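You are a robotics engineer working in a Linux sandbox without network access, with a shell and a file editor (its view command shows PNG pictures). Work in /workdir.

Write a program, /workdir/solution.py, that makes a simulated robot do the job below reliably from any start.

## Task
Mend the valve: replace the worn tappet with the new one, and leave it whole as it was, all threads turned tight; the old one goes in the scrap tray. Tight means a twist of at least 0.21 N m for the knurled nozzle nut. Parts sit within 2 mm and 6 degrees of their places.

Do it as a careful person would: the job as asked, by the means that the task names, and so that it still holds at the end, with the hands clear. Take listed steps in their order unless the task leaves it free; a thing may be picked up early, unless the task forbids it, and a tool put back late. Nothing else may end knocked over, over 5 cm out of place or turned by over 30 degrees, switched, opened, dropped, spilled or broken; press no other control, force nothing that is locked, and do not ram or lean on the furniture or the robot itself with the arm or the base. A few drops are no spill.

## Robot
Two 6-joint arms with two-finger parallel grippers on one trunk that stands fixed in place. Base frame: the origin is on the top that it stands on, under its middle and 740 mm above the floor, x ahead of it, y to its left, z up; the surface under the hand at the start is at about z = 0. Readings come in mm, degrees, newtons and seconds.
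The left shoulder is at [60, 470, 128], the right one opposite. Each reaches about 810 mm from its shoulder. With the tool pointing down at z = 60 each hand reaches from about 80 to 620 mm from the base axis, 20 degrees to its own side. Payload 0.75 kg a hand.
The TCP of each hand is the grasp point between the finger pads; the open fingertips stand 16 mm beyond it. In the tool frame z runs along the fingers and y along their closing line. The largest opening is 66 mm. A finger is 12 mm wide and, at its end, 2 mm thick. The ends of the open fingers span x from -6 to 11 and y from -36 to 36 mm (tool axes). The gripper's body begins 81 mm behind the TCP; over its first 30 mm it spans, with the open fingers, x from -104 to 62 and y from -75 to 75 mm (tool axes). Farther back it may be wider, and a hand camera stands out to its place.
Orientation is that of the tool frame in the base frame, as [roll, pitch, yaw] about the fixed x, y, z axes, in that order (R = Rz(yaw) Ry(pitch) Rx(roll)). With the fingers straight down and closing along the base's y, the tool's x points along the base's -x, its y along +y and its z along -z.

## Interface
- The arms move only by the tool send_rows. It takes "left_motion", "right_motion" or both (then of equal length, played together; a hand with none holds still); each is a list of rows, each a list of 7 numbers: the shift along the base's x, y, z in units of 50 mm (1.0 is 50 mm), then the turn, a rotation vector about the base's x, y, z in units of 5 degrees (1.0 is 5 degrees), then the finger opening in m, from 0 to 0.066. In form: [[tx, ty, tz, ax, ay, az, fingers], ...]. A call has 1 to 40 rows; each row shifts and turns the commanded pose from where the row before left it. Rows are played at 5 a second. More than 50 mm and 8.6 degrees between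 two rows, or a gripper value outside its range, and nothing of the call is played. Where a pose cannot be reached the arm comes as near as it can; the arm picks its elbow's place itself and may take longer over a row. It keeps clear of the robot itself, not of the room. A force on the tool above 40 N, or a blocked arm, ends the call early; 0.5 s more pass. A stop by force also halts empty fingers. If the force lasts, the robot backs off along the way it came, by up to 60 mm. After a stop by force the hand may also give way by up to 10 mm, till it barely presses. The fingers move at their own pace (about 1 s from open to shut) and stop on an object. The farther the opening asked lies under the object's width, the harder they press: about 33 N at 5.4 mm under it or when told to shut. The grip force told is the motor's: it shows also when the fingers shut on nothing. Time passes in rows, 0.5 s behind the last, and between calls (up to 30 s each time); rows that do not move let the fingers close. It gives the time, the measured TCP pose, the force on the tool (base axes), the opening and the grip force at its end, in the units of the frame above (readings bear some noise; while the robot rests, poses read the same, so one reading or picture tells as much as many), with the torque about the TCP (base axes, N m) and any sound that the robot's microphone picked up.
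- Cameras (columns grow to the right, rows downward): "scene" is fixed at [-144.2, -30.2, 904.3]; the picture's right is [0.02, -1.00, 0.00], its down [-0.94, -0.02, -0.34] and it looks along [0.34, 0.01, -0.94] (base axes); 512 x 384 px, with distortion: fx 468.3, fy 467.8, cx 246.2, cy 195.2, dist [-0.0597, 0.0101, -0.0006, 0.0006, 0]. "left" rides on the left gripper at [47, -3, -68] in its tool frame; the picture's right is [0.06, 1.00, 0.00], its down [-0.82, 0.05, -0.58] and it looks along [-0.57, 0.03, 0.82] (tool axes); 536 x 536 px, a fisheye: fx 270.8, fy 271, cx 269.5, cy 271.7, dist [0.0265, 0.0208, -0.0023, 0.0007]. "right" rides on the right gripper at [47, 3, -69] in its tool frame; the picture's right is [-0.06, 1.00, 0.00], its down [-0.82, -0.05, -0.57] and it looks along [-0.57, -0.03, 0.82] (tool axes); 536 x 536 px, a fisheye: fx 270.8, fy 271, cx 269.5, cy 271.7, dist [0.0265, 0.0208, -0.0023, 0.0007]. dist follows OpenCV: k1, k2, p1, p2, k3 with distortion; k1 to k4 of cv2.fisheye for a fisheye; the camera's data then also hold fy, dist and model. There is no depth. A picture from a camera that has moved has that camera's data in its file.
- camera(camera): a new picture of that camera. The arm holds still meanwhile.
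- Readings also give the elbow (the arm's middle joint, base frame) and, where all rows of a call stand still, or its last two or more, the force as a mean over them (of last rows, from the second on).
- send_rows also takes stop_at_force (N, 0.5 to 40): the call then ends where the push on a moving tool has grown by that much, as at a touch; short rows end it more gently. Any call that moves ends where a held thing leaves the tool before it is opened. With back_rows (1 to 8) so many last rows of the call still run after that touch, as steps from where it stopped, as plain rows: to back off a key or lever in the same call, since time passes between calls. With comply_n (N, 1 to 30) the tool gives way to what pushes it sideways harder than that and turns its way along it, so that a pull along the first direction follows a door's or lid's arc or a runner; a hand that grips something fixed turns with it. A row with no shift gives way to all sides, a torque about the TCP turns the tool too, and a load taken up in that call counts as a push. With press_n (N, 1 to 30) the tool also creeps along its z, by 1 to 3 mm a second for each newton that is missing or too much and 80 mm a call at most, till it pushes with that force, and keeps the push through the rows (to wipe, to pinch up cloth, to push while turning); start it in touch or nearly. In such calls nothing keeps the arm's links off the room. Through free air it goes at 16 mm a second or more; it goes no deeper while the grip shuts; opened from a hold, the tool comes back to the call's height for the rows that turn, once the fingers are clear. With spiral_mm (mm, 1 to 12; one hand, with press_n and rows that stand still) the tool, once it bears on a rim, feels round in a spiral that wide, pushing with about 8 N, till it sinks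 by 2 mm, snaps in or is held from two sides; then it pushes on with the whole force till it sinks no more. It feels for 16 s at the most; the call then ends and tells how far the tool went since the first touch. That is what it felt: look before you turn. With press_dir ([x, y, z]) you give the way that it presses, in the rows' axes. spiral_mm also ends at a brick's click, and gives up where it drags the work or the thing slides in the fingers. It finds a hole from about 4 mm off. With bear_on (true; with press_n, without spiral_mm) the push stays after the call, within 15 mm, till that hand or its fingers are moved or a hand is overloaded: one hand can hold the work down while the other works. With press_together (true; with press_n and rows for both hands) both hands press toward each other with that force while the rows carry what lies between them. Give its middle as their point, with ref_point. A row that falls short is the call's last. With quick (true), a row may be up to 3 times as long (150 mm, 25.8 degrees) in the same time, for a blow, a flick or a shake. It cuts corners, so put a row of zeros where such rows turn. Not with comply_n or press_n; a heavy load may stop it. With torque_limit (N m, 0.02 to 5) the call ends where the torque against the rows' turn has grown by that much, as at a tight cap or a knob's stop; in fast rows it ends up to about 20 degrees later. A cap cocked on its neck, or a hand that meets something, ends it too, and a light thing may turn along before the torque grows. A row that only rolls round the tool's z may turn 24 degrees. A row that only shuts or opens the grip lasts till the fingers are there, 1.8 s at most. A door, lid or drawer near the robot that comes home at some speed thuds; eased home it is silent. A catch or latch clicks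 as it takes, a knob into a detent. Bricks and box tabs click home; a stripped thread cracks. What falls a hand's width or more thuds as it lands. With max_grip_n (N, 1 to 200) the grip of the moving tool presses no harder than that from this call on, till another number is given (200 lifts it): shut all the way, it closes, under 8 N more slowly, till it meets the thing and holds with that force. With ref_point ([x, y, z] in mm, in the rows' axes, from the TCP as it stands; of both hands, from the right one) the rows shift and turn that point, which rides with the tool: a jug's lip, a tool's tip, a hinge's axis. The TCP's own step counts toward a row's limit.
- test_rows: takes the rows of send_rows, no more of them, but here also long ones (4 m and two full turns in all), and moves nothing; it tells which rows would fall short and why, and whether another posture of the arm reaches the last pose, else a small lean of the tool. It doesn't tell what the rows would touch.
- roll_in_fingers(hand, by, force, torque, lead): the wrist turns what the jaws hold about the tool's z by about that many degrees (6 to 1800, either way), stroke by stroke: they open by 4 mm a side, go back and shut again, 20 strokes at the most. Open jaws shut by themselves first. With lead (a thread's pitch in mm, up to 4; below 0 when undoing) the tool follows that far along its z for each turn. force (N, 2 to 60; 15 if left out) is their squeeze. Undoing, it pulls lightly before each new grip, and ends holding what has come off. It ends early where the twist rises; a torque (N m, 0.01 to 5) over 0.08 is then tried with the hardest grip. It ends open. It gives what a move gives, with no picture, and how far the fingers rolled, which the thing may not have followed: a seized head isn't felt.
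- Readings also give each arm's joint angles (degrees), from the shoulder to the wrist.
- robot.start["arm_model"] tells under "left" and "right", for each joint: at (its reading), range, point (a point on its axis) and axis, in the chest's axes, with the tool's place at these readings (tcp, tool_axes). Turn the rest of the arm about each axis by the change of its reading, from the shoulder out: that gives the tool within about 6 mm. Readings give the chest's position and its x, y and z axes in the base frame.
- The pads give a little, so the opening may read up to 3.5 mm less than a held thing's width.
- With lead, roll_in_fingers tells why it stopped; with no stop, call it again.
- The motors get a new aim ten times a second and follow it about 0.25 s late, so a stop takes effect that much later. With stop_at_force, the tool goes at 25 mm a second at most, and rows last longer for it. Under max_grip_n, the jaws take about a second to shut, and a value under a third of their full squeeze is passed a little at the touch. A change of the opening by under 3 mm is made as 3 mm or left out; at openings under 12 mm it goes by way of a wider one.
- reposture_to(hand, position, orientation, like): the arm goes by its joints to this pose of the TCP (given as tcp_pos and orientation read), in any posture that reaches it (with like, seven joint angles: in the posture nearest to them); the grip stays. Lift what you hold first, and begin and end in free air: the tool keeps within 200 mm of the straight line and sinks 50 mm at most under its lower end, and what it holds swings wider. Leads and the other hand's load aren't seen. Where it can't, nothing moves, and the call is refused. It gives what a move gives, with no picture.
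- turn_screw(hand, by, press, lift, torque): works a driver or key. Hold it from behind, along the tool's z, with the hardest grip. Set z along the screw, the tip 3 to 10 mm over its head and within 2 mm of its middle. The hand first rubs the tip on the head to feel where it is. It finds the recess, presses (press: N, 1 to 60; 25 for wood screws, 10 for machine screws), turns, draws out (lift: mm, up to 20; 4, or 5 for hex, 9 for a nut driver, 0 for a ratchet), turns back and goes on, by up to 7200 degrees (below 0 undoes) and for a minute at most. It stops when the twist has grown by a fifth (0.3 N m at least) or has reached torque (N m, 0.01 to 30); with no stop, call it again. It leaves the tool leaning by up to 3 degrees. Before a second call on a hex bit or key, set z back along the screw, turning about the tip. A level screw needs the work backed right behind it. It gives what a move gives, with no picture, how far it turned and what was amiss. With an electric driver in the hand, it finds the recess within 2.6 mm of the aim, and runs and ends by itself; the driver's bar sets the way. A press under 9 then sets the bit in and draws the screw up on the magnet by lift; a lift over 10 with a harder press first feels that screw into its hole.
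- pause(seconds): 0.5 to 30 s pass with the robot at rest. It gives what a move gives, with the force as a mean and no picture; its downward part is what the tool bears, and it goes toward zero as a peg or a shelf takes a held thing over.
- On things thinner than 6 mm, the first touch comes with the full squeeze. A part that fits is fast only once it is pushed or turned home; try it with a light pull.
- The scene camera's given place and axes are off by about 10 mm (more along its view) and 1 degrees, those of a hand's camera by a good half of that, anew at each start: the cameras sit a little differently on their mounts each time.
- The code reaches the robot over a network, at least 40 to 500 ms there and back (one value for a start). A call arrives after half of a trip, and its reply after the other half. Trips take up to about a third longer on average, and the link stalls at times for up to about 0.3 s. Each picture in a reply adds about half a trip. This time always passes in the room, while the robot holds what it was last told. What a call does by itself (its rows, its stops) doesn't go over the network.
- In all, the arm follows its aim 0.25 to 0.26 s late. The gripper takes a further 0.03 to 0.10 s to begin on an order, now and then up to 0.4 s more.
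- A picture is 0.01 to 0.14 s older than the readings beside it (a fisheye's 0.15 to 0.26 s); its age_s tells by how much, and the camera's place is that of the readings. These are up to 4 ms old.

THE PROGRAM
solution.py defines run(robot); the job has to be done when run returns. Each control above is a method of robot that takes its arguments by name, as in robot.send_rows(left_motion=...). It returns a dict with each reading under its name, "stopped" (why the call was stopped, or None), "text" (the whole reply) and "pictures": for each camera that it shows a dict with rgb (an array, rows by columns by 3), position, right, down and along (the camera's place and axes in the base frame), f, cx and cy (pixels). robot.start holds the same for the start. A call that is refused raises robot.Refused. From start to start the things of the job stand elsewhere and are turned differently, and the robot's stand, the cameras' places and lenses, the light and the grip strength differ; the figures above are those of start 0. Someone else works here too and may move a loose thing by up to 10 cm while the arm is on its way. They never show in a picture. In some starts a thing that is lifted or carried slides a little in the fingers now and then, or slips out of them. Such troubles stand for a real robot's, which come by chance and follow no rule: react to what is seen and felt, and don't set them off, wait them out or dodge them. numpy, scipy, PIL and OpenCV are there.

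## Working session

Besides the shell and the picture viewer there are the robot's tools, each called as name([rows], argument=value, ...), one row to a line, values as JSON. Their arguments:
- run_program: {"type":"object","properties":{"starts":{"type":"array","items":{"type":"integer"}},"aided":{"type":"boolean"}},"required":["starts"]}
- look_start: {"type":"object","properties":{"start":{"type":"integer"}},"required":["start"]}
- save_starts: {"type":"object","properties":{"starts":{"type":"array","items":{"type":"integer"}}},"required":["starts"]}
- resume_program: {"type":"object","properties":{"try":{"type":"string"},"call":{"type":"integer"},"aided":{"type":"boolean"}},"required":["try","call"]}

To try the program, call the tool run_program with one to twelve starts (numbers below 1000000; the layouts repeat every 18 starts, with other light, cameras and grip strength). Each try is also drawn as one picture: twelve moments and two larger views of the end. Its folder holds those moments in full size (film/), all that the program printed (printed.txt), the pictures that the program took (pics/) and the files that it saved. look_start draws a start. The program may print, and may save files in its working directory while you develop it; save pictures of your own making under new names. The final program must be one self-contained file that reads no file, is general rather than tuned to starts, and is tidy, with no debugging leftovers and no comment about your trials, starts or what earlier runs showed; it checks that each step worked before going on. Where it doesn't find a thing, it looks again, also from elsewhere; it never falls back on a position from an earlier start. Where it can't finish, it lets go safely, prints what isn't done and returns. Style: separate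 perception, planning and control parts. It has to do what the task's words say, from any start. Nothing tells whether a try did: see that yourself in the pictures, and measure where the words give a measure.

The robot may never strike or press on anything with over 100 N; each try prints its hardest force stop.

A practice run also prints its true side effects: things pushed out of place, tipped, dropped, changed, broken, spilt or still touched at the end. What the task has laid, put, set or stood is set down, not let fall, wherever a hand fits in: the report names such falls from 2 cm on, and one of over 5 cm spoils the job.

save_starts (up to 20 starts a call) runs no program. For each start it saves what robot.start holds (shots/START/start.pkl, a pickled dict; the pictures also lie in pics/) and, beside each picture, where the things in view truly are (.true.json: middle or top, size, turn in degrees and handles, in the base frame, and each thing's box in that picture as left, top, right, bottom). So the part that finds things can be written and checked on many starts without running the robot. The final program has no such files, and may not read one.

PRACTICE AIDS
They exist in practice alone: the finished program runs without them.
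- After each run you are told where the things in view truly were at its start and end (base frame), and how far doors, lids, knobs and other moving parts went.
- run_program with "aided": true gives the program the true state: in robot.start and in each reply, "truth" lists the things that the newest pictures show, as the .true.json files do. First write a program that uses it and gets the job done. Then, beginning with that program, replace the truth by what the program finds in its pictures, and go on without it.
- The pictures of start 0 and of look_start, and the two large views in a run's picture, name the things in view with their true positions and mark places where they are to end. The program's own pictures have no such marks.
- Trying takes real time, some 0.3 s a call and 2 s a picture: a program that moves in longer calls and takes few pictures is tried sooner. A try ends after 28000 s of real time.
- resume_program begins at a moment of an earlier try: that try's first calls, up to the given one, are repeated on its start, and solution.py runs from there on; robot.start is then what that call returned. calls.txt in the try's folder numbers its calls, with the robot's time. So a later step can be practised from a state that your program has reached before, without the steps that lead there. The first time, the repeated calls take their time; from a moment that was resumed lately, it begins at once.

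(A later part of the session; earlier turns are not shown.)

```bash
cd /workdir && wc -l src/* && cat src/g_job*
```

```text
  221 src/a_head.py
  384 src/b_perception.py
  239 src/c_finders.py
   90 src/d_arm_model.py
  168 src/e_planning.py
  248 src/f_control.py
  514 src/g_job.py
 1864 total


# ========================================================================= The job

# Places from which a hand looks over its side of the bench: (x, y, z, azimuth) for the left one.
LOOKOUTS = ((150, 130, 290, 0), (200, 70, 270, -50), (120, 260, 270, 0), (210, 220, 260, -100), (110, 120, 270, 50),
            (50, 210, 250, -90), (30, 190, 250, -170))
REST = (200, 300, 260)
ATTEMPTS = 7
STROKE, NUT_OPENING = 165.0, 43.0
STROKE_LEAD = THREAD_PITCH * STROKE / 360
# Twists in N m: where running the nut down ends, what is aimed at, and the least that counts as tight.
# The last two lie above the 0.21 asked for by more than the friction in the wrist's reading.
RUNNING_TWIST, AIMED_TWIST, LEAST_TWIST = 0.25, 0.40, 0.31
SEAT_TOLERANCE = 4.0
# Sideways offsets, along and across the camera's view, that are tried in turn when a part does not go on.
OFFSETS = np.array([[0, 0, 0], [0, 0, 0], [1.4, 0, 0], [-1.4, 0, 0], [0, 1.2, 0], [0, -1.2, 0]])
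# Heights of a part's lower end: clear of the valve, where it enters, and where it comes to rest.
WAY_ON = {NEW: (NECK_TOP, NECK_TOP, NEW.seat), CAP: (114, COLLAR_TOP, CAP.seat),
          NUT: (124, SKIRT_TOP, NUT.seat + THREAD_LENGTH), WORN: (NECK_TOP, NECK_TOP, WORN.seat)}


class Job:
    def __init__(self, robot):
        self.arms = self.left, self.right = Arm(robot, "left"), Arm(robot, "right")
        self.bench = None
        self.working = None            # the arm that is not at rest
        self.valve = {WORN, CAP, NUT}  # what is in and on the valve
        self.nut_home = True
        self.scrapped = False
        self.attempt = 0

    # -------------------------------------------------------------- getting about

    def make_way_for(self, arm):
        if self.working not in (None, arm):
            self.rest(self.working)
        self.working = arm

    def route(self, arm, goal, azimuth):
        return plan_route(self.bench, arm.pose, arm.azimuth, goal, azimuth, arm.gap)

    def reaches(self, arm, approach):
        self.make_way_for(arm)
        return arm.reaches(self.route(arm, approach.tool, approach.azimuth))

    def travel(self, arm, goal, azimuth):
        """Take a hand over everything to the goal."""
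        self.make_way_for(arm)
        route = self.route(arm, goal, azimuth)
        if not arm.in_step:
            arm.move(route[0])
            arm.reposture(arm.reading)
        arm.move(*route)

    def hover(self, arm, place, height, azimuth):
        """Look down on a place from this height."""
        self.travel(arm, Pose((*place[:2], height), pointing(azimuth)), azimuth)
        return self.look(arm)

    def rest(self, arm):
        self.travel(arm, Pose(np.multiply(REST, [1, arm.side, 1]), pointing(0)), 0)
        self.working = None

    # -------------------------------------------------------------- looking

    def look(self, arm):
        """Take a picture, and learn from it where the hand truly is, how it holds its part and what has been moved."""
        picture = arm.picture()
        picture.blank_out_fingers(arm.mount)
        if arm.part:
            arm.held = find_in_hand(arm.part, picture, arm.mount, arm.grasped) or arm.held
            picture.blank_out_part(arm.part, arm.held, arm.mount)
        fit = fit_tool(picture, arm.pose, arm.mount, self.bench.fixture, self.nut_home, 6)
        if fit.sound:
            arm.learn(arm.pose.nudged(fit.change), fit.covariance)
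        picture.camera = arm.pose @ arm.mount
        for part, pose in list(self.bench.loose.items()):
            if shows_bare(picture, pose @ part.middle, part.radius / 2):
                self.spot(part, picture)
        return picture

    def first_sight(self, arm):
        """Calibrate a hand's camera and find the fixture with it."""
        for x, y, z, azimuth in LOOKOUTS:
            arm.move(Pose((x, arm.side * y, z), pointing(arm.side * azimuth)))
            picture = arm.calibrate()
            found = picture and find_fixture(picture, arm.reading, arm.mount)
            if found:
                return arm.q, picture, *found
        raise Failure(f"the {arm.name} hand cannot find the valve")

    def survey(self):
        """Look the bench over with both hands."""
        for arm in self.arms:
            above = Pose((*arm.pose.p[:2], 300), arm.pose.R)
            arm.move(above, Pose((200, arm.side * 260, 300), above.R))
            arm.reposture(Pose((190, arm.side * 260, 300), pointing(0)))
        sights = []
        for arm in self.arms:
            sights.append(self.first_sight(arm))
            arm.move(Pose(np.multiply(REST, [1, arm.side, 1]), pointing(0)))
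        fixture = place_fixture([(arm.error, q, seen) for arm, (q, _, seen, _) in zip(self.arms, sights)])
        for arm, (q, picture, seen, fit) in zip(self.arms, sights):
            arm.error.add(q, (fixture @ seen).change_from(arm.kinematics.forward(q)[0]), 2 * fit.covariance)
            picture.camera = fixture @ seen @ arm.mount
        pictures = [picture for _, picture, _, _ in sights]
        self.bench = Bench(fixture, find_tray(pictures), find_block(pictures), find_leaflet(pictures))
        if not any(self.spot(NEW, picture) for picture in pictures):
            self.search(NEW)

    def spot(self, part, picture):
        """Whether the picture shows the part on the table; if so, its pose is noted."""
        def in_view(point):
            return self.bench.room(np.linspace(point, picture.camera.p, 40), part) > 2

        def candidates():
            known = self.bench.loose.get(part)
            if known:
                yield find_on_table(part, picture, known @ part.middle, known)
            for spot in list(filter(in_view, likely_spots(part, picture)[:12]))[:6]:
                pose = find_on_table(part, picture, spot - (part.widest[2] * UP - part.middle))
                if pose and in_view(pose @ part.middle) and self.bench.room(pose @ [5 * UP], part) > 2:
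                    yield pose

        pose = next(filter(None, candidates()), None)
        if pose:
            self.bench.loose[part] = pose
        return bool(pose)

    def look_around(self, arms):
        """Pictures from one lookout after another."""
        for lookouts in (LOOKOUTS[:2], LOOKOUTS[2:]):
            for arm in arms:
                for x, y, z, azimuth in lookouts:
                    yield self.hover(arm, (x, arm.side * y), z, arm.side * azimuth)

    def search(self, part):
        self.bench.loose.pop(part, None)
        arms = self.arms[::-1] if self.working is self.right else self.arms
        if not any(self.spot(part, picture) for picture in self.look_around(arms)):
            raise Failure(f"the {part.name} is nowhere to be seen")

    def look_at_tray(self, arm):
        """Find the tray where it is now. Returns the picture that shows it."""
        def pictures():
            if self.bench.tray:
                yield self.hover(arm, self.bench.tray.pose.p + [40, 0, 0], 220, 0)
            yield from self.look_around([arm])

        for picture in pictures():
            tray = find_tray([picture])
            if tray:
                self.bench.tray = tray
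                return picture
        raise Failure("the scrap tray is nowhere to be seen")

    def locate(self, part):
        """With empty fingers, find out where a part has got to."""
        arm, seat = self.working or self.left, self.bench.seat(part)
        self.travel(arm, Pose((*seat[:2], 165), pointing(0)), 0)
        arm.open(66)
        picture = self.look(arm)
        if find_on_valve(part, picture, seat):
            return self.valve.add(part)
        self.valve.discard(part)
        askew = part in ASKEW and find_askew(part, picture, self.bench.fixture.p)
        if askew:
            self.lift_askew(arm, part, askew)
            return self.park(arm)
        if part is WORN:
            self.scrapped = shows_in_tray(WORN, self.look_at_tray(self.right), self.bench.tray)
        if not (part is WORN and self.scrapped) and not self.spot(part, picture):
            self.search(part)

    # -------------------------------------------------------------- picking up and putting down

    def fetch(self, part):
        """Pick a part up from the table. Returns the arm that holds it.

        A part that goes on the valve is needed in line with the fingers. If it lies, or stands where only
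        a leaning hand fits in, it is first stood up in the open.
        """
        shunned = []
        for _ in range(12):
            planned = self.bench.loose[part]
            arm, grip = self.choose_grip(part, shunned)
            if not self.pick(arm, part, grip):
                shunned = [] if differs(part, self.bench.loose[part], planned) else [*shunned, grip.azimuth]
            elif part is WORN or abs(upright_lean(arm.grasped)) < 8:
                return arm
            else:
                self.park(arm)
        raise Setback(f"the {part.name} could not be picked up")

    def choose_grip(self, part, shunned):
        """The hand and its approach for picking a part up."""
        pose = self.bench.loose[part]
        for arm in self.arms if pose.p[1] > self.bench.fixture.p[1] - 60 else self.arms[::-1]:
            grips = rank_grips(self.bench, arm.side, part, pose)
            for grip in sorted(grips, key=lambda grip: sum(abs(grip.azimuth - other) < 25 for other in shunned))[:20]:
                if self.reaches(arm, grip):
                    return arm, grip
        raise Failure(f"no hand can get at the {part.name}")

    def pick(self, arm, part, grip):
        """One try at picking a part up, looking again on the way down in case it has been moved."""
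        loose = self.bench.loose
        planned, azimuth = loose[part], grip.azimuth
        arm.open(part.opening)
        self.travel(arm, grip.tool.shifted(120 * UP), azimuth)
        for rise in (35, 0) if planned.tilt < 45 else (0,):
            if not self.spot(part, self.look(arm)):
                self.search(part)
                return False
            if differs(part, loose[part], planned):
                return False
            goal = grip_pose(part, loose[part], azimuth, grip.lean).shifted(rise * UP)
            arm.move(goal, step=15)
            arm.settle(goal, ROUGH if rise else CLOSE)
        if not arm.grasp(part, loose[part]):
            arm.open(part.opening)
            return False
        del loose[part]
        arm.move(arm.pose.shifted(25 * UP), step=12)
        self.look(arm)
        return True

    def park(self, arm):
        """Leave the held part on a free place of the table."""
        part, bench = arm.part, self.bench
        for _ in range(6):
            plans = itertools.islice(plan_parking(bench, arm.side, part, arm.held), 20)
            _, place, approach = next((plan for plan in plans if self.reaches(arm, plan[2])), [None] * 3)
            if not approach:
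                break
            if shows_bare(self.hover(arm, place, TRAVEL_HEIGHT, approach.azimuth), place, part.radius + 8):
                return self.set_down(arm, place, approach.azimuth)
            bench.taken.append(Box(Pose(place), np.array([10, 10, 30])))
        raise Failure(f"there is no free place for the {part.name}")

    def set_down(self, arm, place, azimuth):
        def goal(height):
            return release_pose(part, arm.held, place + height * UP, azimuth, release_lean(part, arm.held))

        part = arm.part
        self.travel(arm, goal(45), azimuth)
        self.look(arm)
        arm.move(goal(9), step=12)
        arm.settle(goal(7), ROUGH, arm.held.p)
        arm.slide(goal(-5), arm.held.p, 4, 4, GUIDED)
        self.bench.loose[part] = part.resting(arm.pose @ arm.held @ part.middle * [1, 1, 0], np.eye(3))
        if not self.spot(part, self.let_go(arm, 45)):
            self.search(part)

    def let_go(self, arm, rise=35):
        arm.open(arm.part.opening)
        arm.move(arm.pose.shifted(rise * UP), step=12)
        return self.look(arm)

    def scrap(self, arm):
        """Lay the held tappet in the tray."""
        self.look_at_tray(arm)
        tray = self.bench.tray
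        approach = next((way for way in rank_scrap_poses(self.bench, arm.held) if self.reaches(arm, way)), None)
        if not approach:
            raise Failure("the scrap tray is out of reach")
        tool = approach.tool
        self.travel(arm, tool.shifted(60 * UP), approach.azimuth)
        floor = TopView(self.look(arm), TRAY_FLOOR, tray.pose.p[:2], (25, 25))
        if np.mean(floor["red"][floor.shown] > 0.25) < 0.8:
            raise Setback("the tray has been moved")
        arm.move(tool.shifted(10 * UP), step=18)
        arm.slide(tool.shifted(-6 * UP), arm.held.p, 4, 4)
        arm.open(40)
        self.scrapped = shows_in_tray(WORN, self.look_at_tray(arm), self.bench.tray)
        if not self.scrapped:
            raise Setback("the worn tappet does not show in the tray")

    # -------------------------------------------------------------- work on the valve

    def inspect(self, part, picture):
        """The pose of a part that should be on the valve."""
        pose = find_on_valve(part, picture, self.bench.seat(part))
        if not pose:
            raise Setback(f"the {part.name} does not show on the valve")
        return pose

    def take_off(self, arm, part):
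        """Lift the cap or the worn tappet off the valve."""
        grip = grip_pose(part, Pose(self.bench.seat(part)), 0)
        self.hover(arm, grip.p, grip.p[2] + 60, 0)
        arm.open(part.opening)
        arm.move(grip.shifted(30 * UP), step=15)
        picture = self.look(arm)
        place = self.inspect(part, picture).p
        if place[2] < part.seat + SEAT_TOLERANCE:
            place[2] = part.seat
        pose, fit = fit_upright(part, picture, place)
        if not shows_part(part, pose, fit, picture, picture.camera):
            pose = Pose(place)
        for higher in (0, 2.5, -2.5):
            grip = grip_pose(part, pose, 0).shifted(higher * UP)
            arm.move(grip, step=10)
            arm.settle(grip)
            if arm.grasp(part, pose):
                return self.draw_out(arm, 0)
            arm.open(part.opening)
        raise Setback(f"the {part.name} could not be grasped")

    def draw_out(self, arm, azimuth):
        """Lift the held part along the valve's axis till it is clear."""
        goal = arm.carrying(self.bench.fixture.p + (WAY_ON[arm.part][0] + 5) * UP, azimuth)
        if arm.slide(goal, arm.held.p, 5, 9, GUIDED) > 3:
            raise Setback(f"the {arm.part.name} is stuck")
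        self.valve.remove(arm.part)
        self.look(arm)

    def lift_askew(self, arm, part, pose):
        """Lift off a part that hangs askew on the valve, closing the fingers across its tilt."""
        azimuth = arm.side * ((arm.side * azimuth_of(pose.axis) + 110) % 180 - 110)
        grip = grip_pose(part, pose, azimuth)
        self.hover(arm, grip.p, grip.p[2] + 45, azimuth)
        arm.move(grip, step=10)
        arm.settle(grip)
        if not arm.grasp(part, pose):
            raise Setback(f"the {part.name} could not be grasped")
        arm.move(arm.pose.shifted(40 * UP), step=8)
        self.look(arm)

    def put_on(self, arm, azimuth):
        """Lower the held part along the valve's axis till it comes to rest."""
        def goal(height, offset=0):
            return arm.carrying(self.bench.fixture.p + offset + height * UP, azimuth)

        part = arm.part
        clear, entry, rest = WAY_ON[part]
        self.travel(arm, goal(clear + 18), azimuth)
        self.look(arm)
        arm.settle(goal(clear + 5), CLOSE, arm.held.p)
        arm.slide(goal(entry + 4), arm.held.p, 4.5, 4.5, GUIDED)
        for offset in OFFSETS @ turn(azimuth * UP).T:
            self.look(arm)
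            if arm.grip_has_shifted:
                raise Setback(f"the {part.name} has shifted in the fingers")
            arm.settle(goal(entry + 4, offset), FINE, arm.held.p)
            if (arm.slide(goal(entry - 5, offset), arm.held.p, 3.2, 4) < 2
                    and arm.slide(goal(rest - 2.5), arm.held.p, 4.5, 7, GUIDED) < 7):
                return self.valve.add(part)
            arm.slide(goal(entry + 4, offset), arm.held.p, tolerance=GUIDED)
        raise Setback(f"the {part.name} does not go on")

    def reach_round_nut(self, arm, azimuth):
        """Bring the open fingers down round the nut. Returns its height."""
        self.hover(arm, self.bench.fixture.p, 150, 0)
        arm.open(NUT_OPENING)
        arm.move(Pose(self.bench.fixture.p + 145 * UP, pointing(azimuth)))
        height = self.inspect(NUT, self.look(arm)).p[2]
        arm.move(grip_pose(NUT, Pose(self.bench.fixture.p + (height + 5) * UP), azimuth), step=10)
        return height

    def grip_nut(self, arm, azimuth, height):
        """With open fingers round the nut, turn to the azimuth and take hold of it."""
        pose = Pose(self.bench.fixture.p + np.clip(height, NUT.seat, NUT.seat + THREAD_LENGTH) * UP)
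        arm.roll(azimuth - arm.azimuth)
        arm.settle(grip_pose(NUT, pose, azimuth), tries=4)
        if not arm.grasp(NUT, pose):
            raise Setback("the nut could not be grasped")

    def unscrew(self, arm):
        """Turn the nut up its thread, trying with a light pull whether it is free, and lift it off."""
        low, high = arm.roll_range
        self.hover(arm, self.bench.fixture.p, 150, high)
        height = self.reach_round_nut(arm, low)
        self.nut_home = False
        for _ in range(20):
            self.grip_nut(arm, low, height)
            arm.roll(STROKE, STROKE_LEAD, 12)
            height += STROKE_LEAD
            if height > NUT.seat + THREAD_LENGTH:
                start = arm.pose
                if arm.slide(start.shifted(10 * UP), push=7, tolerance=GUIDED) < 4:
                    return self.draw_out(arm, high)
                arm.slide(start, push=5, tolerance=GUIDED)
            arm.open(NUT_OPENING)
        raise Setback("the nut does not come off")

    def run_down(self, arm, height):
        """Turn the held nut down its thread, stroke by stroke, till the twist rises."""
        for stroke in range(16):
            press = 3 if 0 < stroke < 3 else 0
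            stopped = arm.roll(-STROKE, -STROKE_LEAD - press, 8, torque_limit=RUNNING_TWIST)
            arm.open(NUT_OPENING)
            height -= STROKE_LEAD
            if stopped:
                return
            self.grip_nut(arm, arm.roll_range[1], height)
        arm.open(NUT_OPENING)

    def tighten(self, arm):
        """Turn the nut on in small steps till the twist is high enough."""
        self.grip_nut(arm, 30, NUT.seat)
        twist = 0
        for _ in range(25):
            arm.roll(-2.5)
            arm.wait(2)
            twist = max(twist, arm.twist)
            if twist > AIMED_TWIST:
                break
        if twist < LEAST_TWIST:
            raise Setback("the nut is not tight")
        self.inspect(NUT, self.let_go(arm))
        self.nut_home = True
        print(f"The nut is tight: the wrist read {twist:.2f} N m.")

    # -------------------------------------------------------------- the steps, each from whatever state it finds

    def remove_nut(self):
        if NUT in self.valve:
            self.unscrew(self.left)
            self.park(self.left)

    def remove_cap(self):
        if CAP in self.valve:
            held = grip_pose(CAP, Pose(), 0).inverse()
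            arm = max(self.arms, key=lambda arm: next(plan_parking(self.bench, arm.side, CAP, held), [-np.inf])[0])
            self.take_off(arm, CAP)
            self.park(arm)

    def scrap_worn_tappet(self):
        if WORN in self.valve:
            self.take_off(self.right, WORN)
        elif not self.scrapped:
            self.fetch(WORN)
        if not self.scrapped:
            self.scrap(self.working)

    def insert_new_tappet(self):
        if NEW not in self.valve:
            arm = self.fetch(NEW)
            self.put_on(arm, (-60, -30, -85)[self.attempt % 3] * arm.side)
            self.inspect(NEW, self.let_go(arm))

    def refit_cap(self):
        if CAP in self.valve:
            picture = self.hover(self.working, self.bench.fixture.p, 150, 0)
        else:
            arm = self.fetch(CAP)
            self.put_on(arm, (0, -45, 30)[self.attempt % 3] * arm.side)
            picture = self.let_go(arm)
        if self.inspect(CAP, picture).p[2] > CAP.seat + SEAT_TOLERANCE:
            self.take_off(self.working, CAP)
            raise Setback("the cap did not go down to its seat")

    def refit_nut(self):
        if NUT in self.valve:
            arm = self.working
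            height = self.reach_round_nut(arm, arm.roll_range[1])
            self.grip_nut(arm, arm.roll_range[1], height)
        else:
            arm, height = self.fetch(NUT), NUT.seat + THREAD_LENGTH
            self.put_on(arm, arm.roll_range[1])
        self.run_down(arm, height)
        if self.reach_round_nut(arm, 30) > NUT.seat + SEAT_TOLERANCE:
            self.unscrew(arm)
            raise Setback("the nut did not run down to its seat")
        self.tighten(arm)

    def recover(self, part):
        """Put down what the hand holds, or else find out where the part is."""
        arm = self.working
        if arm and arm.part and arm.part not in self.valve:
            return self.park(arm)
        if arm and arm.part:
            arm.open(arm.part.opening)
        self.locate(part)

    def persist(self, step, part):
        for self.attempt in range(ATTEMPTS):
            try:
                if self.attempt:
                    self.recover(part)
                return step()
            except Setback as setback:
                print(f"Setback: {setback}.")
        raise Failure(f"the {part.name} gave too much trouble")

    def run(self):
        steps = [(self.remove_nut, NUT), (self.remove_cap, CAP), (self.scrap_worn_tappet, WORN),
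                 (self.insert_new_tappet, NEW), (self.refit_cap, CAP), (self.refit_nut, NUT)]
        try:
            self.survey()
            while steps:
                self.persist(*steps[0])
                del steps[0]
            print("The valve is mended.")
        except (Failure, self.left.robot.Refused, np.linalg.LinAlgError) as failure:
            print(f"Stopped: {failure}. Not done:", ", ".join(step.__name__.replace("_", " ") for step, _ in steps))
        self.stand_down()

    def stand_down(self):
        """Leave nothing in the fingers and the hands clear."""
        arm = self.working
        if arm and arm.part:
            with suppress(Failure, arm.robot.Refused):
                self.recover(arm.part)
        for _ in range(2):
            if self.working:
                with suppress(Failure, arm.robot.Refused):
                    self.rest(self.working)


def run(robot):
    Job(robot).run()
```

```bash
cd /workdir && cat src/e_planning* && sed -n 150,400p runs/042_start91/calls.txt | tail -70; ls runs/042_start91 runs/042_start91/pics | tail -80
```

```text
# ======================================================================== Planning

TRAVEL_HEIGHT = 185.0
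SCRAP_LEAN = 42.0
LEANS = (-45, -36, -25, -13, 0, 13, 25, 36, 45)
AZIMUTHS = np.arange(-195, 76, 15)  # those that the left hand can turn to
SHOULDER = np.array([60, 470, 128])
# The gripper's crossbar, its lever, its camera and the wrist, as boxes in the tool frame.
HAND_BOXES = (((-35, -75, -150), (35, 75, -81)), ((-104, -22, -130), (0, 22, -81)),
              ((30, -25, -110), (72, 25, -50)), ((-45, -45, -250), (45, 45, -150)))
# The robot's camera mast (foot, knuckle, pole) and the bases of its arms, each with a box behind it.
ROBOT_BODY = (Box(Pose((0, 0, 10)), np.array([24, 24, 10]), 18), Box(Pose(), np.array([0, 0, 55]), 35),
              Box(Pose((0, 0, 60), turn([0, -17.5, 0])) @ Pose(250 * UP), np.array([0, 0, 250]), 22),
              *(Box(Pose((60, y, 0)), np.array([0, 0, 130]), 100) for y in (470, -470)),
              *(Box(Pose((-50, y, 0)), np.array([90, 60, 160])) for y in (470, -470)))


def hand_points(opening):
    """Points all over the hand, in the tool frame."""
    points = [grid(*(np.linspace(a, b, int((b - a) / 18) + 2) for a, b in zip(*box))) for box in HAND_BOXES]
    for tip, root in ((FINGER[0], FINGER[2]), (FINGER[3], FINGER[4]), ((-2, 2, 16), (-25, 28, -48))):
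        points += [(np.linspace(tip, root, 12) + [0, opening / 2, 0]) * [1, side, 1] for side in (1, -1)]
    return np.concatenate(points)


class Bench:
    """What is known of the things on the bench."""

    def __init__(self, fixture, tray, block, leaflet):
        self.fixture, self.tray, self.block, self.leaflet = fixture, tray, block, leaflet
        self.loose = {}  # the poses in which parts were last seen or left, off the valve
        self.taken = []  # places that turned out not to be free

    def seat(self, part):
        return self.fixture.p + part.seat * UP

    def obstacles(self, but=None):
        valve = (PLATE, ((-16, -16, 81), (16, 16, 124)), *FIXTURE_BOXES)
        return [*ROBOT_BODY, *self.taken, *(Box.between(self.fixture, *box) for box in valve),
                *(box for box in (self.tray, self.block, self.leaflet) if box and box is not but),
                *(part.box(pose) for part, pose in self.loose.items() if part is not but)]

    def room(self, points, but=None):
        """The least distance from these points to anything."""
        return min(box.distance(points).min() for box in self.obstacles(but))

    def room_for_hand(self, tools, opening, but=None):
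        points = hand_points(opening)
        return self.room(np.concatenate([tool @ points for tool in tools]), but)


@dataclass
class Approach:
    """A way for the hand to get at a place."""
    azimuth: float
    lean: float
    tool: Pose
    room: float
    merit: float


def above_table(tool, part):
    """Whether the whole hand, open for the part, stays off the table."""
    return (tool @ hand_points(part.opening))[:, 2].min() > 0.5


def upright_lean(held):
    """The lean of the tool at which a held part stands upright."""
    return np.degrees(np.arctan2(-held.axis[0], -held.axis[2]))


def grip_pose(part, pose, azimuth, lean=0.0):
    """The tool's pose for holding a part. Held at a slant, it is taken deeper, as far as the table allows."""
    R, grip = pointing(azimuth, lean), np.array(part.grip, float)
    if lean or pose.tilt > 15:
        grip[2] = min(grip[2], 10)
    tool = Pose(pose @ part.middle - R @ grip, R)
    return tool.shifted(max(1.5 - (tool @ FINGER[:2])[:, 2].min(), 0) * UP)


def release_pose(part, held, place, azimuth, lean):
    """The tool's pose at which a held part touches down at this place."""
    return part.resting(place, pointing(azimuth, lean) @ held.R) @ held.inverse()


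def rate(bench, part, pose, tool, azimuth, lean):
    """How good an approach to a part is: with room for the hand, bare table behind the part and little turning."""
    room = bench.room_for_hand([tool.shifted(rise * UP) for rise in (0, 40, 100)], part.opening + 6, part)
    top = pose @ (part.widest[2] * UP)
    backdrop = top + np.outer(np.linspace(0.2, 1, 5) * top[2], 0.7 * heading(azimuth) - UP)
    merit = min(room, 25) + 0.5 * min(bench.room(backdrop, part), 14) - 0.02 * abs(azimuth)
    return Approach(azimuth, lean, tool, room, merit)


def rank_grips(bench, side, part, pose, leans=LEANS):
    """The ways of picking a part up, those first whose fingers point most nearly along it."""
    azimuths = side * AZIMUTHS
    if 45 < pose.tilt < 135:
        azimuths = [a for a in azimuth_of(pose.axis) + span(360, 180) if AZIMUTHS[0] <= side * a <= AZIMUTHS[-1]]
    grips = []
    for azimuth, lean in itertools.product(azimuths, leans):
        tool = grip_pose(part, pose, azimuth, lean)
        if above_table(tool, part):
            grips.append(rate(bench, part, pose, tool, azimuth, lean))
            grips[-1].merit -= 2 * abs(upright_lean(tool.inverse() @ pose))
    return sorted((grip for grip in grips if grip.room > 2), key=lambda grip: -grip.merit)


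def release_lean(part, held):
    """The tool's lean that stands a held part up. Failing that it is laid down, to be taken from a better side."""
    wanted = upright_lean(held)
    lean = next(lean for lean in np.linspace(wanted, 0, 60)
                if not lean or abs(lean) < 55 and above_table(release_pose(part, held, np.zeros(3), 0, lean), part))
    return lean if abs(wanted - lean) < part.steady or abs(wanted) > 125 else 0


def free_places(bench, side, part):
    """Places on the table at which this hand might leave a part, as (merit, place), the most open first."""
    places = grid(np.arange(0, 260, 20), side * np.arange(-60, 320, 20), [0])
    room = np.min([box.distance(places + 10 * UP) for box in bench.obstacles()], axis=0)
    away = np.linalg.norm(places - bench.fixture.p, axis=1)
    stretch = np.maximum(np.linalg.norm(places - SHOULDER * [1, side, 0], axis=1) - 420, 0)
    merit = np.minimum(room, 90) - 0.15 * away - 0.2 * stretch
    return [(merit[k], places[k]) for k in np.argsort(-merit) if room[k] > part.radius + 20][:30]


def plan_parking(bench, side, part, held):
    """Ways to leave a held part where it can be picked up again well, as (merit, place, approach), the best first."""
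    lean = release_lean(part, held)
    for merit, place in free_places(bench, side, part):
        tools = {azimuth: release_pose(part, held, place, azimuth, lean) for azimuth in side * AZIMUTHS}
        approaches = [rate(bench, part, tool @ held, tool, azimuth, lean) for azimuth, tool in tools.items()]
        for approach in sorted((a for a in approaches if a.room > 15), key=lambda approach: -approach.merit):
            released = approach.tool @ held
            lies = released.tilt > part.steady
            left = part.resting(place, tilted(azimuth_of(released.axis), part.lying[0]) if lies else np.eye(3))
            grips = rank_grips(bench, side, part, left, (-45, 45) if lies else (0,))
            if grips and grips[0].room > 12 and grips[0].tool.axis @ left.axis < 0:
                yield merit, place, approach


def rank_scrap_poses(bench, held):
    """Ways to set the held tappet down in the tray, at such a slant that it lies down, the best first."""
    lean = next(lean for lean in (0, SCRAP_LEAN, -SCRAP_LEAN) if abs(lean - upright_lean(held)) > 34)
    approaches = []
    for azimuth in range(-60, 91, 30):
        tool = release_pose(WORN, held, np.r_[bench.tray.pose.p[:2], TRAY_FLOOR], azimuth, lean)
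        room = bench.room_for_hand([tool, tool.shifted(50 * UP)], 40, bench.tray)
        approaches.append(Approach(azimuth, lean, tool, room, min(room, 25) - 0.02 * abs(azimuth - 45)))
    return sorted(approaches, key=lambda approach: -approach.merit)


def plan_route(bench, start, start_azimuth, goal, goal_azimuth, opening):
    """Tool poses that lead up to travel height, across with room to spare, and down to the goal."""
    a, b = (np.r_[p[:2], max(p[2], TRAVEL_HEIGHT)] for p in (start.p, goal.p))
    middle = (a + b) / 2
    best = None
    for via in (middle, [150, middle[1], middle[2]], [170, middle[1], middle[2] + 50]):
        count = int(max(np.linalg.norm(b - a) / 60, abs(goal_azimuth - start_azimuth) / 40)) + 1
        points = np.vstack([np.linspace(a, via, count + 1), np.linspace(via, b, count + 1)[1:]])
        azimuths = np.linspace(start_azimuth, goal_azimuth, len(points))
        route = [Pose(point, pointing(azimuth)) for point, azimuth in zip(points, azimuths)]
        room = min(bench.room_for_hand(route[1:-1], opening), 20)
        if best is None or room > best[0] + 2:
            best = room, route
    return [Pose(a, start.R), *best[1], Pose(b, goal.R), goal]
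244 377.6 s send_rows
245 378.5 s reposture_to
246 382.9 s send_rows
247 384.6 s send_rows
248 384.8 s camera
249 385.7 s test_rows
250 386.8 s send_rows
251 391.4 s send_rows
252 391.6 s camera
253 394.6 s send_rows
254 395.6 s send_rows
255 396.5 s send_rows
256 397.4 s send_rows
257 398.3 s send_rows
258 399.2 s send_rows
259 400.2 s send_rows
260 401.7 s send_rows
261 403.4 s send_rows
262 403.6 s camera
263 404.3 s test_rows
264 410.9 s send_rows
265 411.1 s camera
266 414.3 s send_rows
267 414.5 s camera
268 416.4 s send_rows
269 417.4 s send_rows
270 418.3 s send_rows
271 419.2 s send_rows
272 420.2 s send_rows
273 422.1 s send_rows
274 424.1 s send_rows
275 424.2 s camera
276 424.9 s test_rows
277 425.9 s send_rows
278 434.9 s send_rows
279 436.4 s send_rows
280 436.6 s camera
281 439.6 s send_rows
282 440.5 s send_rows
283 441.4 s send_rows
284 442.4 s send_rows
285 443.9 s send_rows
286 445.7 s send_rows
287 446.0 s camera
288 446.5 s test_rows
289 451.2 s send_rows
290 451.5 s camera
291 455.9 s send_rows
292 456.1 s camera
293 458.0 s send_rows
294 458.9 s send_rows
295 459.8 s send_rows
296 460.8 s send_rows
297 461.8 s send_rows
298 462.8 s send_rows
299 463.7 s send_rows
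300 465.6 s send_rows
301 467.5 s send_rows
302 467.7 s camera
303 468.9 s test_rows
304 469.8 s send_rows
305 475.5 s send_rows
306 475.8 s camera
307 478.7 s send_rows
308 479.6 s send_rows
309 480.5 s send_rows
310 481.8 s send_rows
311 483.5 s send_rows
312 483.7 s camera
313 499.8 s send_rows
129_right.json
129_right.png
133_right.json
133_right.png
143_right.json
143_right.png
146_right.json
146_right.png
148_right.json
148_right.png
157_right.json
157_right.png
160_right.json
160_right.png
163_right.json
163_right.png
175_right.json
175_right.png
177_right.json
177_right.png
181_right.json
181_right.png
191_right.json
191_right.png
196_left.json
196_left.png
199_left.json
199_left.png
204_left.json
204_left.png
206_left.json
206_left.png
212_left.json
212_left.png
230_left.json
230_left.png
236_right.json
236_right.png
238_right.json
238_right.png
245_right.json
245_right.png
247_right.json
247_right.png
255_right.json
255_right.png
267_right.json
267_right.png
273_left.json
273_left.png
275_left.json
275_left.png
280_left.json
280_left.png
287_left.json
287_left.png
291_left.json
291_left.png
302_left.json
302_left.png
305_left.json
305_left.png
307_left.json
307_left.png
316_left.json
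316_left.png
321_left.json
321_left.png
329_left.json
329_left.png
332_left.json
332_left.png
334_left.json
334_left.png
345_left.json
345_left.png
349_left.json
349_left.png
355_left.json
355_left.png
```

```bash
cd /workdir && cat src/a_head* src/f_control*
```

```text
"""Replace the worn tappet of the jet valve.

Nut off, cap off, worn tappet into the scrap tray, new tappet in, cap on, nut tight.
Lengths are in mm and angles in degrees. The file has five parts: geometry,
perception, planning, control and the job itself.
"""
import itertools
from contextlib import suppress
from dataclasses import dataclass

import cv2
import numpy as np
from scipy.linalg import block_diag
from scipy.ndimage import map_coordinates, maximum_filter
from scipy.optimize import least_squares
from scipy.spatial.transform import Rotation


class Failure(Exception):
    """A step did not work."""


class Setback(Failure):
    """A step did not work, but it may be tried again."""


# ======================================================================== Geometry

UP = np.array([0.0, 0.0, 1.0])


def turn(vector):
    """Rotation matrix of a rotation vector."""
    return cv2.Rodrigues(np.radians(np.asarray(vector, float)))[0]


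def turn_vector(matrix):
    return Rotation.from_matrix(matrix).as_rotvec(degrees=True)


def unit(vector):
    return vector / np.linalg.norm(vector, axis=-1, keepdims=True)


def heading(azimuth):
    """Level unit vector(s) toward an azimuth."""
    a = np.radians(azimuth)
    return np.stack([np.cos(a), np.sin(a), 0 * a], -1)


def azimuth_of(vector):
    return np.degrees(np.arctan2(vector[1], vector[0]))


def swing(a, b):
    """The least rotation that takes direction a to direction b."""
    axis = np.cross(a, b)
    size = np.linalg.norm(axis)
    return turn(axis / max(size, 1e-9) * np.degrees(np.arctan2(size, np.dot(a, b))))


def pointing(azimuth, lean=0.0):
    """Tool orientation: fingers down, camera looking toward the azimuth, fingers leaning that way."""
    return tilted(azimuth, 180 - lean)


def tilted(azimuth, tilt):
    """The orientation of a part whose top has tilted toward the azimuth."""
    return turn(azimuth * UP) @ turn([0, tilt, 0])


def grid(*axes):
    return np.stack(np.meshgrid(*axes, indexing="ij"), -1).reshape(-1, len(axes))


def span(reach, step):
    return np.arange(-reach, reach + step / 2, step)


class Pose:
    """A place p and an orientation R."""

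    def __init__(self, p=(0, 0, 0), R=np.eye(3)):
        self.p, self.R = np.array(p, float), np.array(R, float)

    @classmethod
    def of_reading(cls, place, angles):
        return cls(place, Rotation.from_euler("xyz", angles, degrees=True).as_matrix())

    def __matmul__(self, other):
        if isinstance(other, Pose):
            return Pose(self.p + self.R @ other.p, self.R @ other.R)
        return self.p + np.asarray(other, float) @ self.R.T

    def inverse(self):
        return Pose(-self.p @ self.R, self.R.T)

    def shifted(self, shift):
        return Pose(self.p + shift, self.R)

    def nudged(self, change):
        """Shifted by change[:3] and turned about its own place by change[3:]."""
        return Pose(self.p + change[:3], turn(change[3:]) @ self.R)

    def change_from(self, other):
        return np.r_[self.p - other.p, turn_vector(self.R @ other.R.T)]

    def steps_to(self, goal, shift, angle):
        """Poses along the straight way to the goal, at most this shift and this angle apart."""
        change = goal.change_from(self)
        count = int(max(np.linalg.norm(change[:3]) / shift, np.linalg.norm(change[3:]) / angle)) + 1
        return [self.nudged(change * k / count) for k in range(1, count + 1)]

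    @property
    def axis(self):
        return self.R[:, 2]

    @property
    def tilt(self):
        return np.degrees(np.arccos(np.clip(self.axis[2], -1, 1)))


@dataclass
class Box:
    """A box about its pose, with half its size along each axis, grown all round by a rounding."""
    pose: Pose
    half: np.ndarray
    rounding: float = 0.0

    @classmethod
    def between(cls, frame, low, high):
        return cls(frame @ Pose(np.add(low, high) / 2), np.subtract(high, low) / 2)

    @classmethod
    def around(cls, points, height):
        """The standing box around these points, with x along its longer side."""
        middle, size, angle = cv2.minAreaRect(points[:, :2].astype(np.float32))
        yaw = angle + 90 * (size[1] > size[0])
        return cls(Pose((*middle, height / 2), turn(yaw * UP)), np.array([max(size), min(size), height]) / 2)

    def distance(self, points):
        beyond = np.abs(self.pose.inverse() @ points) - self.half
        return np.linalg.norm(np.maximum(beyond, 0), axis=-1) + np.minimum(beyond.max(-1), 0) - self.rounding


@dataclass(frozen=True)
class Part:
    """A turned part. Its frame stands at the middle of its lower end, z along its axis."""
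    name: str
    sections: tuple  # coaxial cylinders: (radius, from z, to z)
    colour: tuple    # (picture channel, from, to); its edges show in the first of these channels
    grip: tuple      # where its middle is held, in the tool frame
    seat: float      # height of its lower end in the whole valve
    steady: float    # the tilt from which it still comes to stand by itself
    lying: tuple     # the tilts at which it lies

    @property
    def channel(self):
        return self.colour[0][0]

    @property
    def widest(self):
        return max(self.sections)

    @property
    def radius(self):
        return self.widest[0]

    @property
    def length(self):
        return self.sections[-1][2]

    @property
    def middle(self):
        """The middle of its widest section."""
        return np.mean(self.widest[1:]) * UP

    @property
    def opening(self):
        return 2 * self.radius + 15

    def box(self, pose):
        return Box.between(pose, (-self.radius, -self.radius, 0), (self.radius, self.radius, self.length))

    def surface(self):
        rim = heading(np.arange(0, 360, 20))
        return np.concatenate([radius * rim + z * UP for radius, *ends in self.sections for z in ends])

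    def resting(self, place, R):
        """Its pose with this orientation, its middle over the place and its lowest point level with it."""
        return Pose(place - np.r_[(R @ self.middle)[:2], (self.surface() @ R[2]).min()], R)


def differs(part, pose, other, distance=12):
    """Whether two poses of a part are further apart than this, or clearly turned from each other."""
    return np.linalg.norm(pose @ part.middle - other @ part.middle) > distance or pose.axis @ other.axis < 0.98


TAPPET_SECTIONS = ((4.0, 0, 28), (7.4, 28, 38), (2.0, 38, 48))
CAP_SECTIONS = ((10.4, 0, 14), (5.25, 14, 20.8), (4.2, 20.8, 24), (2.3, 24, 30))
RUST = (("warm", 0.22, 0.7), ("brass", 0.2, 0.43), ("red", 0.18, 0.35))
NUT = Part("nut", ((16.4, 0, 28),), (("blue", 0.15, 9),), (0, 0, 9), 84, 33, (90,))
CAP = Part("cap", CAP_SECTIONS, (("brass", 0.43, 9),), (2, 0, 13.5), 94, 37, (90, 121))
WORN = Part("worn tappet", TAPPET_SECTIONS, RUST, (2, 0, 15.5), 66, 2, (83,))
NEW = Part("new tappet", TAPPET_SECTIONS, (("warm", 0.045, 0.18),), (2, 0, 13), 66, 2, (83,))
NECK_TOP, COLLAR_TOP, SKIRT_TOP = 94.0, 104.0, 108.0
ASKEW = {NUT: (6.5, 114.5), CAP: (4.6, 107.3)}  # its middle, aside and up, when it hangs on the edge below it
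THREAD_PITCH, THREAD_LENGTH = 1.5, 6.3
TRAY_FLOOR, TRAY_RIM, TRAY_HALF = 4.0, 22.0, (60, 45)
BLOCK_TOP, BLOCK_HALF = 34.0, (46, 24.5)
LEAFLET_LEAN, LEAFLET_HALF = 25.0, (20, 450, 150)  # taken as a wall across the bench

# The valve body in its fixture, as boxes (low corner, high corner) about the valve's axis.
PLATE = ((-42.5, -66, 0), (42.5, 66, 10.3))
FIXTURE_BOXES = (
    ((-18.5, -18.5, 10), (18.5, 18.5, 81)),
    ((-22, -34, 10), (22, -18, 49)),
    ((-22, 18, 10), (22, 34, 49)),
    ((17, -6, 58), (38, 6, 74)),
    ((-6, -41, 22), (6, 41, 36)),
)


# ========================================================================= Control

ROW_UNITS, ROW_GRAIN = np.repeat([50.0, 5.0], 3), np.repeat([0.1, 0.01], 3)
JITTER = np.array([0.12, 0.13, 0.22, 0.12, 0.17, 0.17])  # how far a joint's small step misses
JOINT_SETS = [np.array(chosen) for chosen in itertools.product((False, True), repeat=6) if any(chosen)]
# Tolerances for the three shifts and the three turns of a pose.
ROUGH = np.array([2.0, 2.0, 3.0, 1.5, 1.5, 4.0])
CLOSE = np.array([0.7, 0.7, 1.0, 0.9, 0.9, 3.0])
FINE = np.array([0.4, 0.4, 1.2, 0.8, 0.8, 3.0])
SLIDING = np.array([0.4, 0.4, 1.3, 1.0, 1.0, 4.0])
GUIDED = np.array([0.9, 0.9, 1.3, 0.55, 0.55, 4.0])  # for a part that the valve keeps on its axis


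class Arm:
    """One arm: it goes to true poses, allowing for its joints' friction and for its readings' error."""

    def __init__(self, robot, name):
        self.robot, self.name, self.side = robot, name, 1 if name == "left" else -1
        self.kinematics = Kinematics(robot.start, name)
        self.error = PoseError(self.kinematics)
        self.note(robot.start)
        self.command = self.reading             # the pose that the robot was last told
        self.in_step = False                    # whether that is known exactly
        self.trim = np.zeros(6)                 # learnt part of the joints' lag
        self.opening = 66.0                     # what the fingers were last told
        self.part = None                        # the part in the fingers
        self.grasped = self.held = None         # its pose in the tool frame: as it was taken, and as last seen
        self.mount = self.nominal_mount = None  # the camera on the hand: as it sits, and as the readings have it
        self.table = None                       # the table's colour in this camera

    # -------------------------------------------------------------- state

    def note(self, reply):
        def read(key):
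            return np.array(reply[f"{self.name}_{key}"], float)

        self.reading = Pose.of_reading(read("tcp_pos"), read("orientation"))
        self.q = self.kinematics.inverse(self.reading, read("joint angles")[JOINTS])
        self.gap, self.twist = float(read("finger_gap")), read("wrist_torque")[2]

    @property
    def pose(self):
        return self.reading.nudged(self.error(self.q))

    @property
    def azimuth(self):
        """The azimuth of the tool, counted without a jump over the range of the last joint."""
        return self.side * ((self.side * azimuth_of(self.pose.R[:, 1]) - 90 * self.side + 250) % 360 - 250)

    @property
    def roll_range(self):
        """The azimuths between which this hand turns the nut."""
        return sorted((-85 * self.side, 80 * self.side))

    def picture(self):
        """A new picture. Its camera data also give a fresher reading than the last move did."""
        data = self.robot.camera(camera=self.name)["pictures"][self.name]
        if self.nominal_mount:
            self.reading = camera_pose(data) @ self.nominal_mount.inverse()
            self.q = self.kinematics.inverse(self.reading, self.q)
        return Picture(data, self.gap, self.table)

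    def calibrate(self):
        """Find out how the camera sits on the hand. Returns its last picture, or None if that failed."""
        pictures = []
        for opening in (25, 66):
            self.open(opening)
            pictures.insert(0, self.picture())
        nominal = self.reading.inverse() @ camera_pose(pictures[0].data)
        self.mount = fit_mount(pictures, nominal)
        if not self.mount:
            return None
        self.nominal_mount, self.table = nominal, pictures[0].table
        pictures[0].blank_out_fingers(self.mount)
        return pictures[0]

    def learn(self, tool, covariance):
        """Take in where the camera shows the tool to be."""
        self.error.add(self.q, tool.change_from(self.reading), 2 * covariance)

    # -------------------------------------------------------------- rows

    def rows(self, aims):
        """The rows that lead the command through these aims, in the robot's own steps, and where they leave it."""
        rows, command = [], self.command
        for aim in aims:
            change = np.round(aim.change_from(command) / ROW_GRAIN) * ROW_GRAIN
            rows.append([*(change / ROW_UNITS).tolist(), self.opening / 1000])
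            command = command.nudged(change)
        return {f"{self.name}_motion": rows}, command

    def send(self, aims, **options):
        """Play a row for each aim. Returns why they were stopped, if they were."""
        stopped = None
        while aims and not stopped:
            rows, self.command = self.rows(aims[:40])
            reply = self.robot.send_rows(**rows, **options)
            self.note(reply)
            stopped, aims = reply["stopped"], aims[40:]
        if stopped:
            self.command, self.in_step = self.reading, False
        if self.part and (self.gap < 0.8 or "left the tool" in (stopped or "")):
            part, self.part = self.part, None
            raise Setback(f"the {part.name} has left the fingers")
        return stopped

    def wait(self, rows=1):
        self.send([self.command] * rows)

    def reposture(self, reading):
        """Go to a pose by the joints, which also makes the command known."""
        place, angles = reading.p.round(1), Rotation.from_matrix(reading.R).as_euler("xyz", degrees=True).round(1)
        self.note(self.robot.reposture_to(hand=self.name, position=place.tolist(), orientation=angles.tolist()))
        self.command, self.in_step = Pose.of_reading(place, angles), True

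    # -------------------------------------------------------------- moves

    def lag(self, q):
        """By how much the joints' aims must lead them: a part against gravity, and one against friction."""
        reach = abs(np.degrees(self.kinematics.forward(q)[1][2, 1]))
        return (np.array([0, -0.0021 * reach, -0.52, 0, 0, 0]) + self.trim,
                np.array([0.18, 0.06 + 0.0016 * reach, 0.40, 0.22, 0.20, 0.2]))

    def follow(self, path, extra=0.0, free=True):
        """Take the joints along a path, their aims leading by the lag. Returns how far they went."""
        start = self.q
        weight, friction = self.lag(start)
        lead = np.clip((self.kinematics.inverse(self.command, start) - start - weight) / friction, -1, 1)
        path, aims = np.vstack([start, path]), [self.command]
        for k in range(1, len(path)):
            ahead = path[min(k + 2, len(path) - 1)] - path[k - 1]
            lead = np.where(np.abs(ahead) > 1e-6, np.sign(ahead), lead / 2)
            weight, friction = self.lag(path[k])
            aims += aims[-1].steps_to(self.kinematics.forward(path[k] + weight + lead * friction + extra)[0], 45, 8)
        stopped = self.send(aims[1:])
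        if stopped:
            raise Setback(f"the {self.name} arm was {stopped}")
        went = self.q - start
        if free and self.in_step:
            excess = self.kinematics.inverse(self.command, self.q) - self.q - weight - np.sign(went) * friction
            self.trim += 0.25 * (np.abs(went) > 0.2) * np.clip(excess, -0.5, 0.5) * [0, 1, 1, 0, 0, 0]
        return went

    def joint_path(self, goals, step=25.0, angle=7.5):
        """Joint angles along straight lines through these true poses."""
        path, last = [self.q], self.pose
        for goal in goals:
            for pose in last.steps_to(goal, step, angle):
                path.append(self.kinematics.inverse(pose.nudged(-self.error(path[-1])), path[-1]))
            last = goal

    def reaches(self, goals):
        """Whether the robot would take the tool through these poses."""
        path = self.joint_path(goals, 60, 30)
        if np.any(path < self.kinematics.range[:, 0] + 2) or np.any(path > self.kinematics.range[:, 1] - 2):
            return False
        rows, _ = self.rows([self.kinematics.forward(q)[0] for q in path[1:41]])
        return "every row" in self.robot.test_rows(**rows)["text"]

    def move(self, *goals, step=25.0, free=True):
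        """Go through the goals, easing into the last so that the joints do not run past it."""
        path = self.joint_path(goals, step)
        path = np.vstack([path[:-1], path[-2] + np.outer([0.55, 0.85, 1], path[-1] - path[-2])])
        self.follow(np.where(np.ptp(path, axis=0) > 0.1, path, self.q)[1:], free=free)

    def miss(self, goal, tip):
        """How far a point of the tool (tip) and the tool's orientation are from where the goal has them."""
        pose = self.pose
        return np.r_[goal @ tip - pose @ tip, turn_vector(goal.R @ pose.R.T)]

    def correction(self, goal, tolerance, tip):
        """A step toward the goal by as few joints as will do, since each that moves adds its own miss."""
        slope = self.kinematics.forward(self.q)[1]
        slope[:3] += np.radians(np.cross(slope[3:].T, self.pose.R @ tip)).T
        slope, miss = slope / tolerance[:, None], self.miss(goal, tip) / tolerance
        best = np.inf, None
        for chosen in JOINT_SETS:
            step = np.zeros(6)
            step[chosen] = np.linalg.lstsq(slope[:, chosen], miss, rcond=None)[0]
            cost = np.sum((slope @ step - miss) ** 2) + np.sum((slope * JITTER)[:, chosen] ** 2)
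            best = min(best, (cost, step), key=lambda option: option[0])
        return best[1]

    def settle(self, goal, tolerance=CLOSE, tip=np.zeros(3), tries=6):
        """In free air, work the tool to the goal."""
        extra = np.zeros(6)
        for _ in range(tries):
            miss = np.abs(self.miss(goal, tip))
            if np.all(miss < tolerance * [1, 1, 1, 1.8, 1.8, 1]):
                return
            if miss[:3].max() > 15 or miss[3:].max() > 5:
                self.move(goal)
                continue
            step = self.correction(goal, tolerance, tip)
            extra = np.where(extra * step > 0, extra, 0)
            went = self.follow([self.q + step], extra)
            extra = np.where(went * step < 0.3 * step ** 2, extra + 0.1 * np.sign(step), 0)

    def slide(self, goal, tip=np.zeros(3), step=4.5, push=8.0, tolerance=SLIDING):
        """Go straight up or down toward the goal in short steps, as far as it goes. Returns what is left."""
        stalls, left = 0, self.miss(goal, tip)[2]
        way = np.sign(left)
        while stalls < 2 and left * way > 1.0:
            wanted = way * (min(abs(left), step) + stalls * (push - step) / 2)
            aim = goal.shifted((wanted - left) * UP)
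            self.follow([self.q + self.correction(aim, tolerance, tip)], free=False)
            before, left = left, self.miss(goal, tip)[2]
            stalls = stalls + 1 if (before - left) / wanted < 0.3 else 0
        return left * way

    def roll(self, angle, rise=0.0, rate=22.0, **options):
        """Turn the last joint alone, counterclockwise from above. Returns why it was stopped, if it was."""
        change, start = np.r_[rise * UP, -angle * self.command.axis], self.command
        shares = np.linspace(0, 1, int(abs(angle) / rate) + 2)[1:]
        return self.send([start.nudged(share * change) for share in shares], **options)

    # -------------------------------------------------------------- fingers

    def open(self, opening):
        self.part, self.opening = None, opening
        self.wait()

    def shut(self):
        self.opening = 0.0
        self.wait(2)

    def grasp(self, part, pose):
        """Shut the fingers on a part that has this pose. False if they did not meet it."""
        self.shut()
        if not -3.5 < self.gap - 2 * part.radius < 0.25:
            return False
        seen = self.pose.inverse() @ pose
        self.part = part
        self.grasped = self.held = Pose(seen.p * [1, 0, 1], swing(UP, unit(seen.axis * [1, 0, 1])))
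        return True

    @property
    def grip_has_shifted(self):
        change = self.held.change_from(self.grasped)
        return abs(change[2]) > 3 or np.linalg.norm(change[3:]) > 6

    def carrying(self, place, azimuth):
        """The tool's pose at which the held part stands upright with its lower end at this place."""
        R = swing(pointing(azimuth) @ self.held.axis, UP) @ pointing(azimuth)
        return Pose(place - R @ self.held.p, R)
```

```bash
cd /workdir && ls runs/042_start91 runs/042_start91/film; ls runs/042_start91/pics/*.png | wc -l; ls runs/042_start91/pics/*.png | xargs -n1 basename | tr '\n' ' '; cat dev/lib.py | head -60; ls runs/*.png 2>/dev/null | tail -5
```

```text
runs/042_start91:
calls.txt
film
film.png
pics
printed.txt
solution.py

runs/042_start91/film:
00_0s.png
01_26s.png
02_49s.png
03_76s.png
04_98s.png
05_124s.png
06_172s.png
07_214s.png
08_266s.png
09_332s.png
10_417s.png
11_500s.png
54
000_left.png 000_right.png 000_scene.png 008_left.png 011_left.png 016_right.png 018_right.png 023_left.png 026_left.png 030_left.png 109_left.png 113_left.png 115_left.png 125_left.png 129_right.png 133_right.png 143_right.png 146_right.png 148_right.png 157_right.png 160_right.png 163_right.png 175_right.png 177_right.png 181_right.png 191_right.png 196_left.png 199_left.png 204_left.png 206_left.png 212_left.png 230_left.png 236_right.png 238_right.png 245_right.png 247_right.png 255_right.png 267_right.png 273_left.png 275_left.png 280_left.png 287_left.png 291_left.png 302_left.png 305_left.png 307_left.png 316_left.png 321_left.png 329_left.png 332_left.png 334_left.png 345_left.png 349_left.png 355_left.png import glob,pickle,sys,warnings
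exec(''.join(open(f).read() for f in sorted(glob.glob('/workdir/src/[a-z]_*.py'))))
np.set_printoptions(suppress=True,linewidth=200,precision=2)
def campose(c):
    u,_,vt=np.linalg.svd(np.array([c['right'],c['down'],c['along']],float).T); return Pose(c['position'],u@vt)
def show(T,cols=3):
    T=list(T)
    while len(T)%cols: T.append(T[0]*0)
    cv2.imwrite('/workdir/view/a.png',np.vstack([np.hstack(T[i:i+cols]) for i in range(0,len(T),cols)]))
def tile(pic,cam,centre,pts=(),half=55,size=400,text='',ch=None,gain=600):
    uv=pic.project(np.array(centre,float),cam); S=size/2/half; x0,y0=uv-half
    M=np.array([[S,0,-x0*S],[0,S,-y0*S]],float)
    src=np.ascontiguousarray(pic.data['rgb'][...,::-1]) if ch is None else cv2.cvtColor(np.clip(60+gain*pic.channels[ch],0,255).astype(np.uint8),cv2.COLOR_GRAY2BGR)
    im=cv2.warpAffine(src,M,(size,size),flags=cv2.INTER_CUBIC)
    for P,col in zip(pts,((255,0,255),(0,255,0),(0,255,255))):
        for u in pic.project(P,cam)@M[:,:2].T+M[:,2]: cv2.circle(im,(int(round(u[0])),int(round(u[1]))),1,col,-1)
    im=np.ascontiguousarray(im[::-1,::-1]); cv2.putText(im,text,(3,14),0,.45,(0,255,255),1); return im
PARTS={p.name:p for p in (NUT,CAP,WORN,NEW)}
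def load_looks(run):
    out=[]
    for d in pickle.load(open(f'/workdir/runs/{run}/looks.pkl','rb')):
        d=dict(d); d['pic']=Picture(d['data'],d['gap'],d['table'])
        for k in ('tool','mount','fixture','held'): d[k]=d[k] and Pose(**d[k])
        d['pic'].blank_out_fingers(d['mount']); d['pic'].camera=d['tool']@d['mount']; out.append(d)
    return out
def true_place(d,name):
    t=d['truth'][name]; return d['fixture']@(np.array(t['centre'])-d['V'])
def prep(d):
    d=dict(d); d['pic']=Picture(d['data'],d['gap'],d['table'])
    for k in ('tool','mount','fixture','held'): d[k]=d[k] and Pose(**d[k])
    d['pic'].blank_out_fingers(d['mount']); d['pic'].camera=d['tool']@d['mount']; return d
def true_held(d):
    "true pose in the tool frame if it has not pivoted"
    part=PARTS[d['part']]; c=d['tool'].inverse()@true_place(d,d['part']); R=np.diag([-1,1,-1.])
    return Pose(c-R@(part.length/2*UP),R)
```

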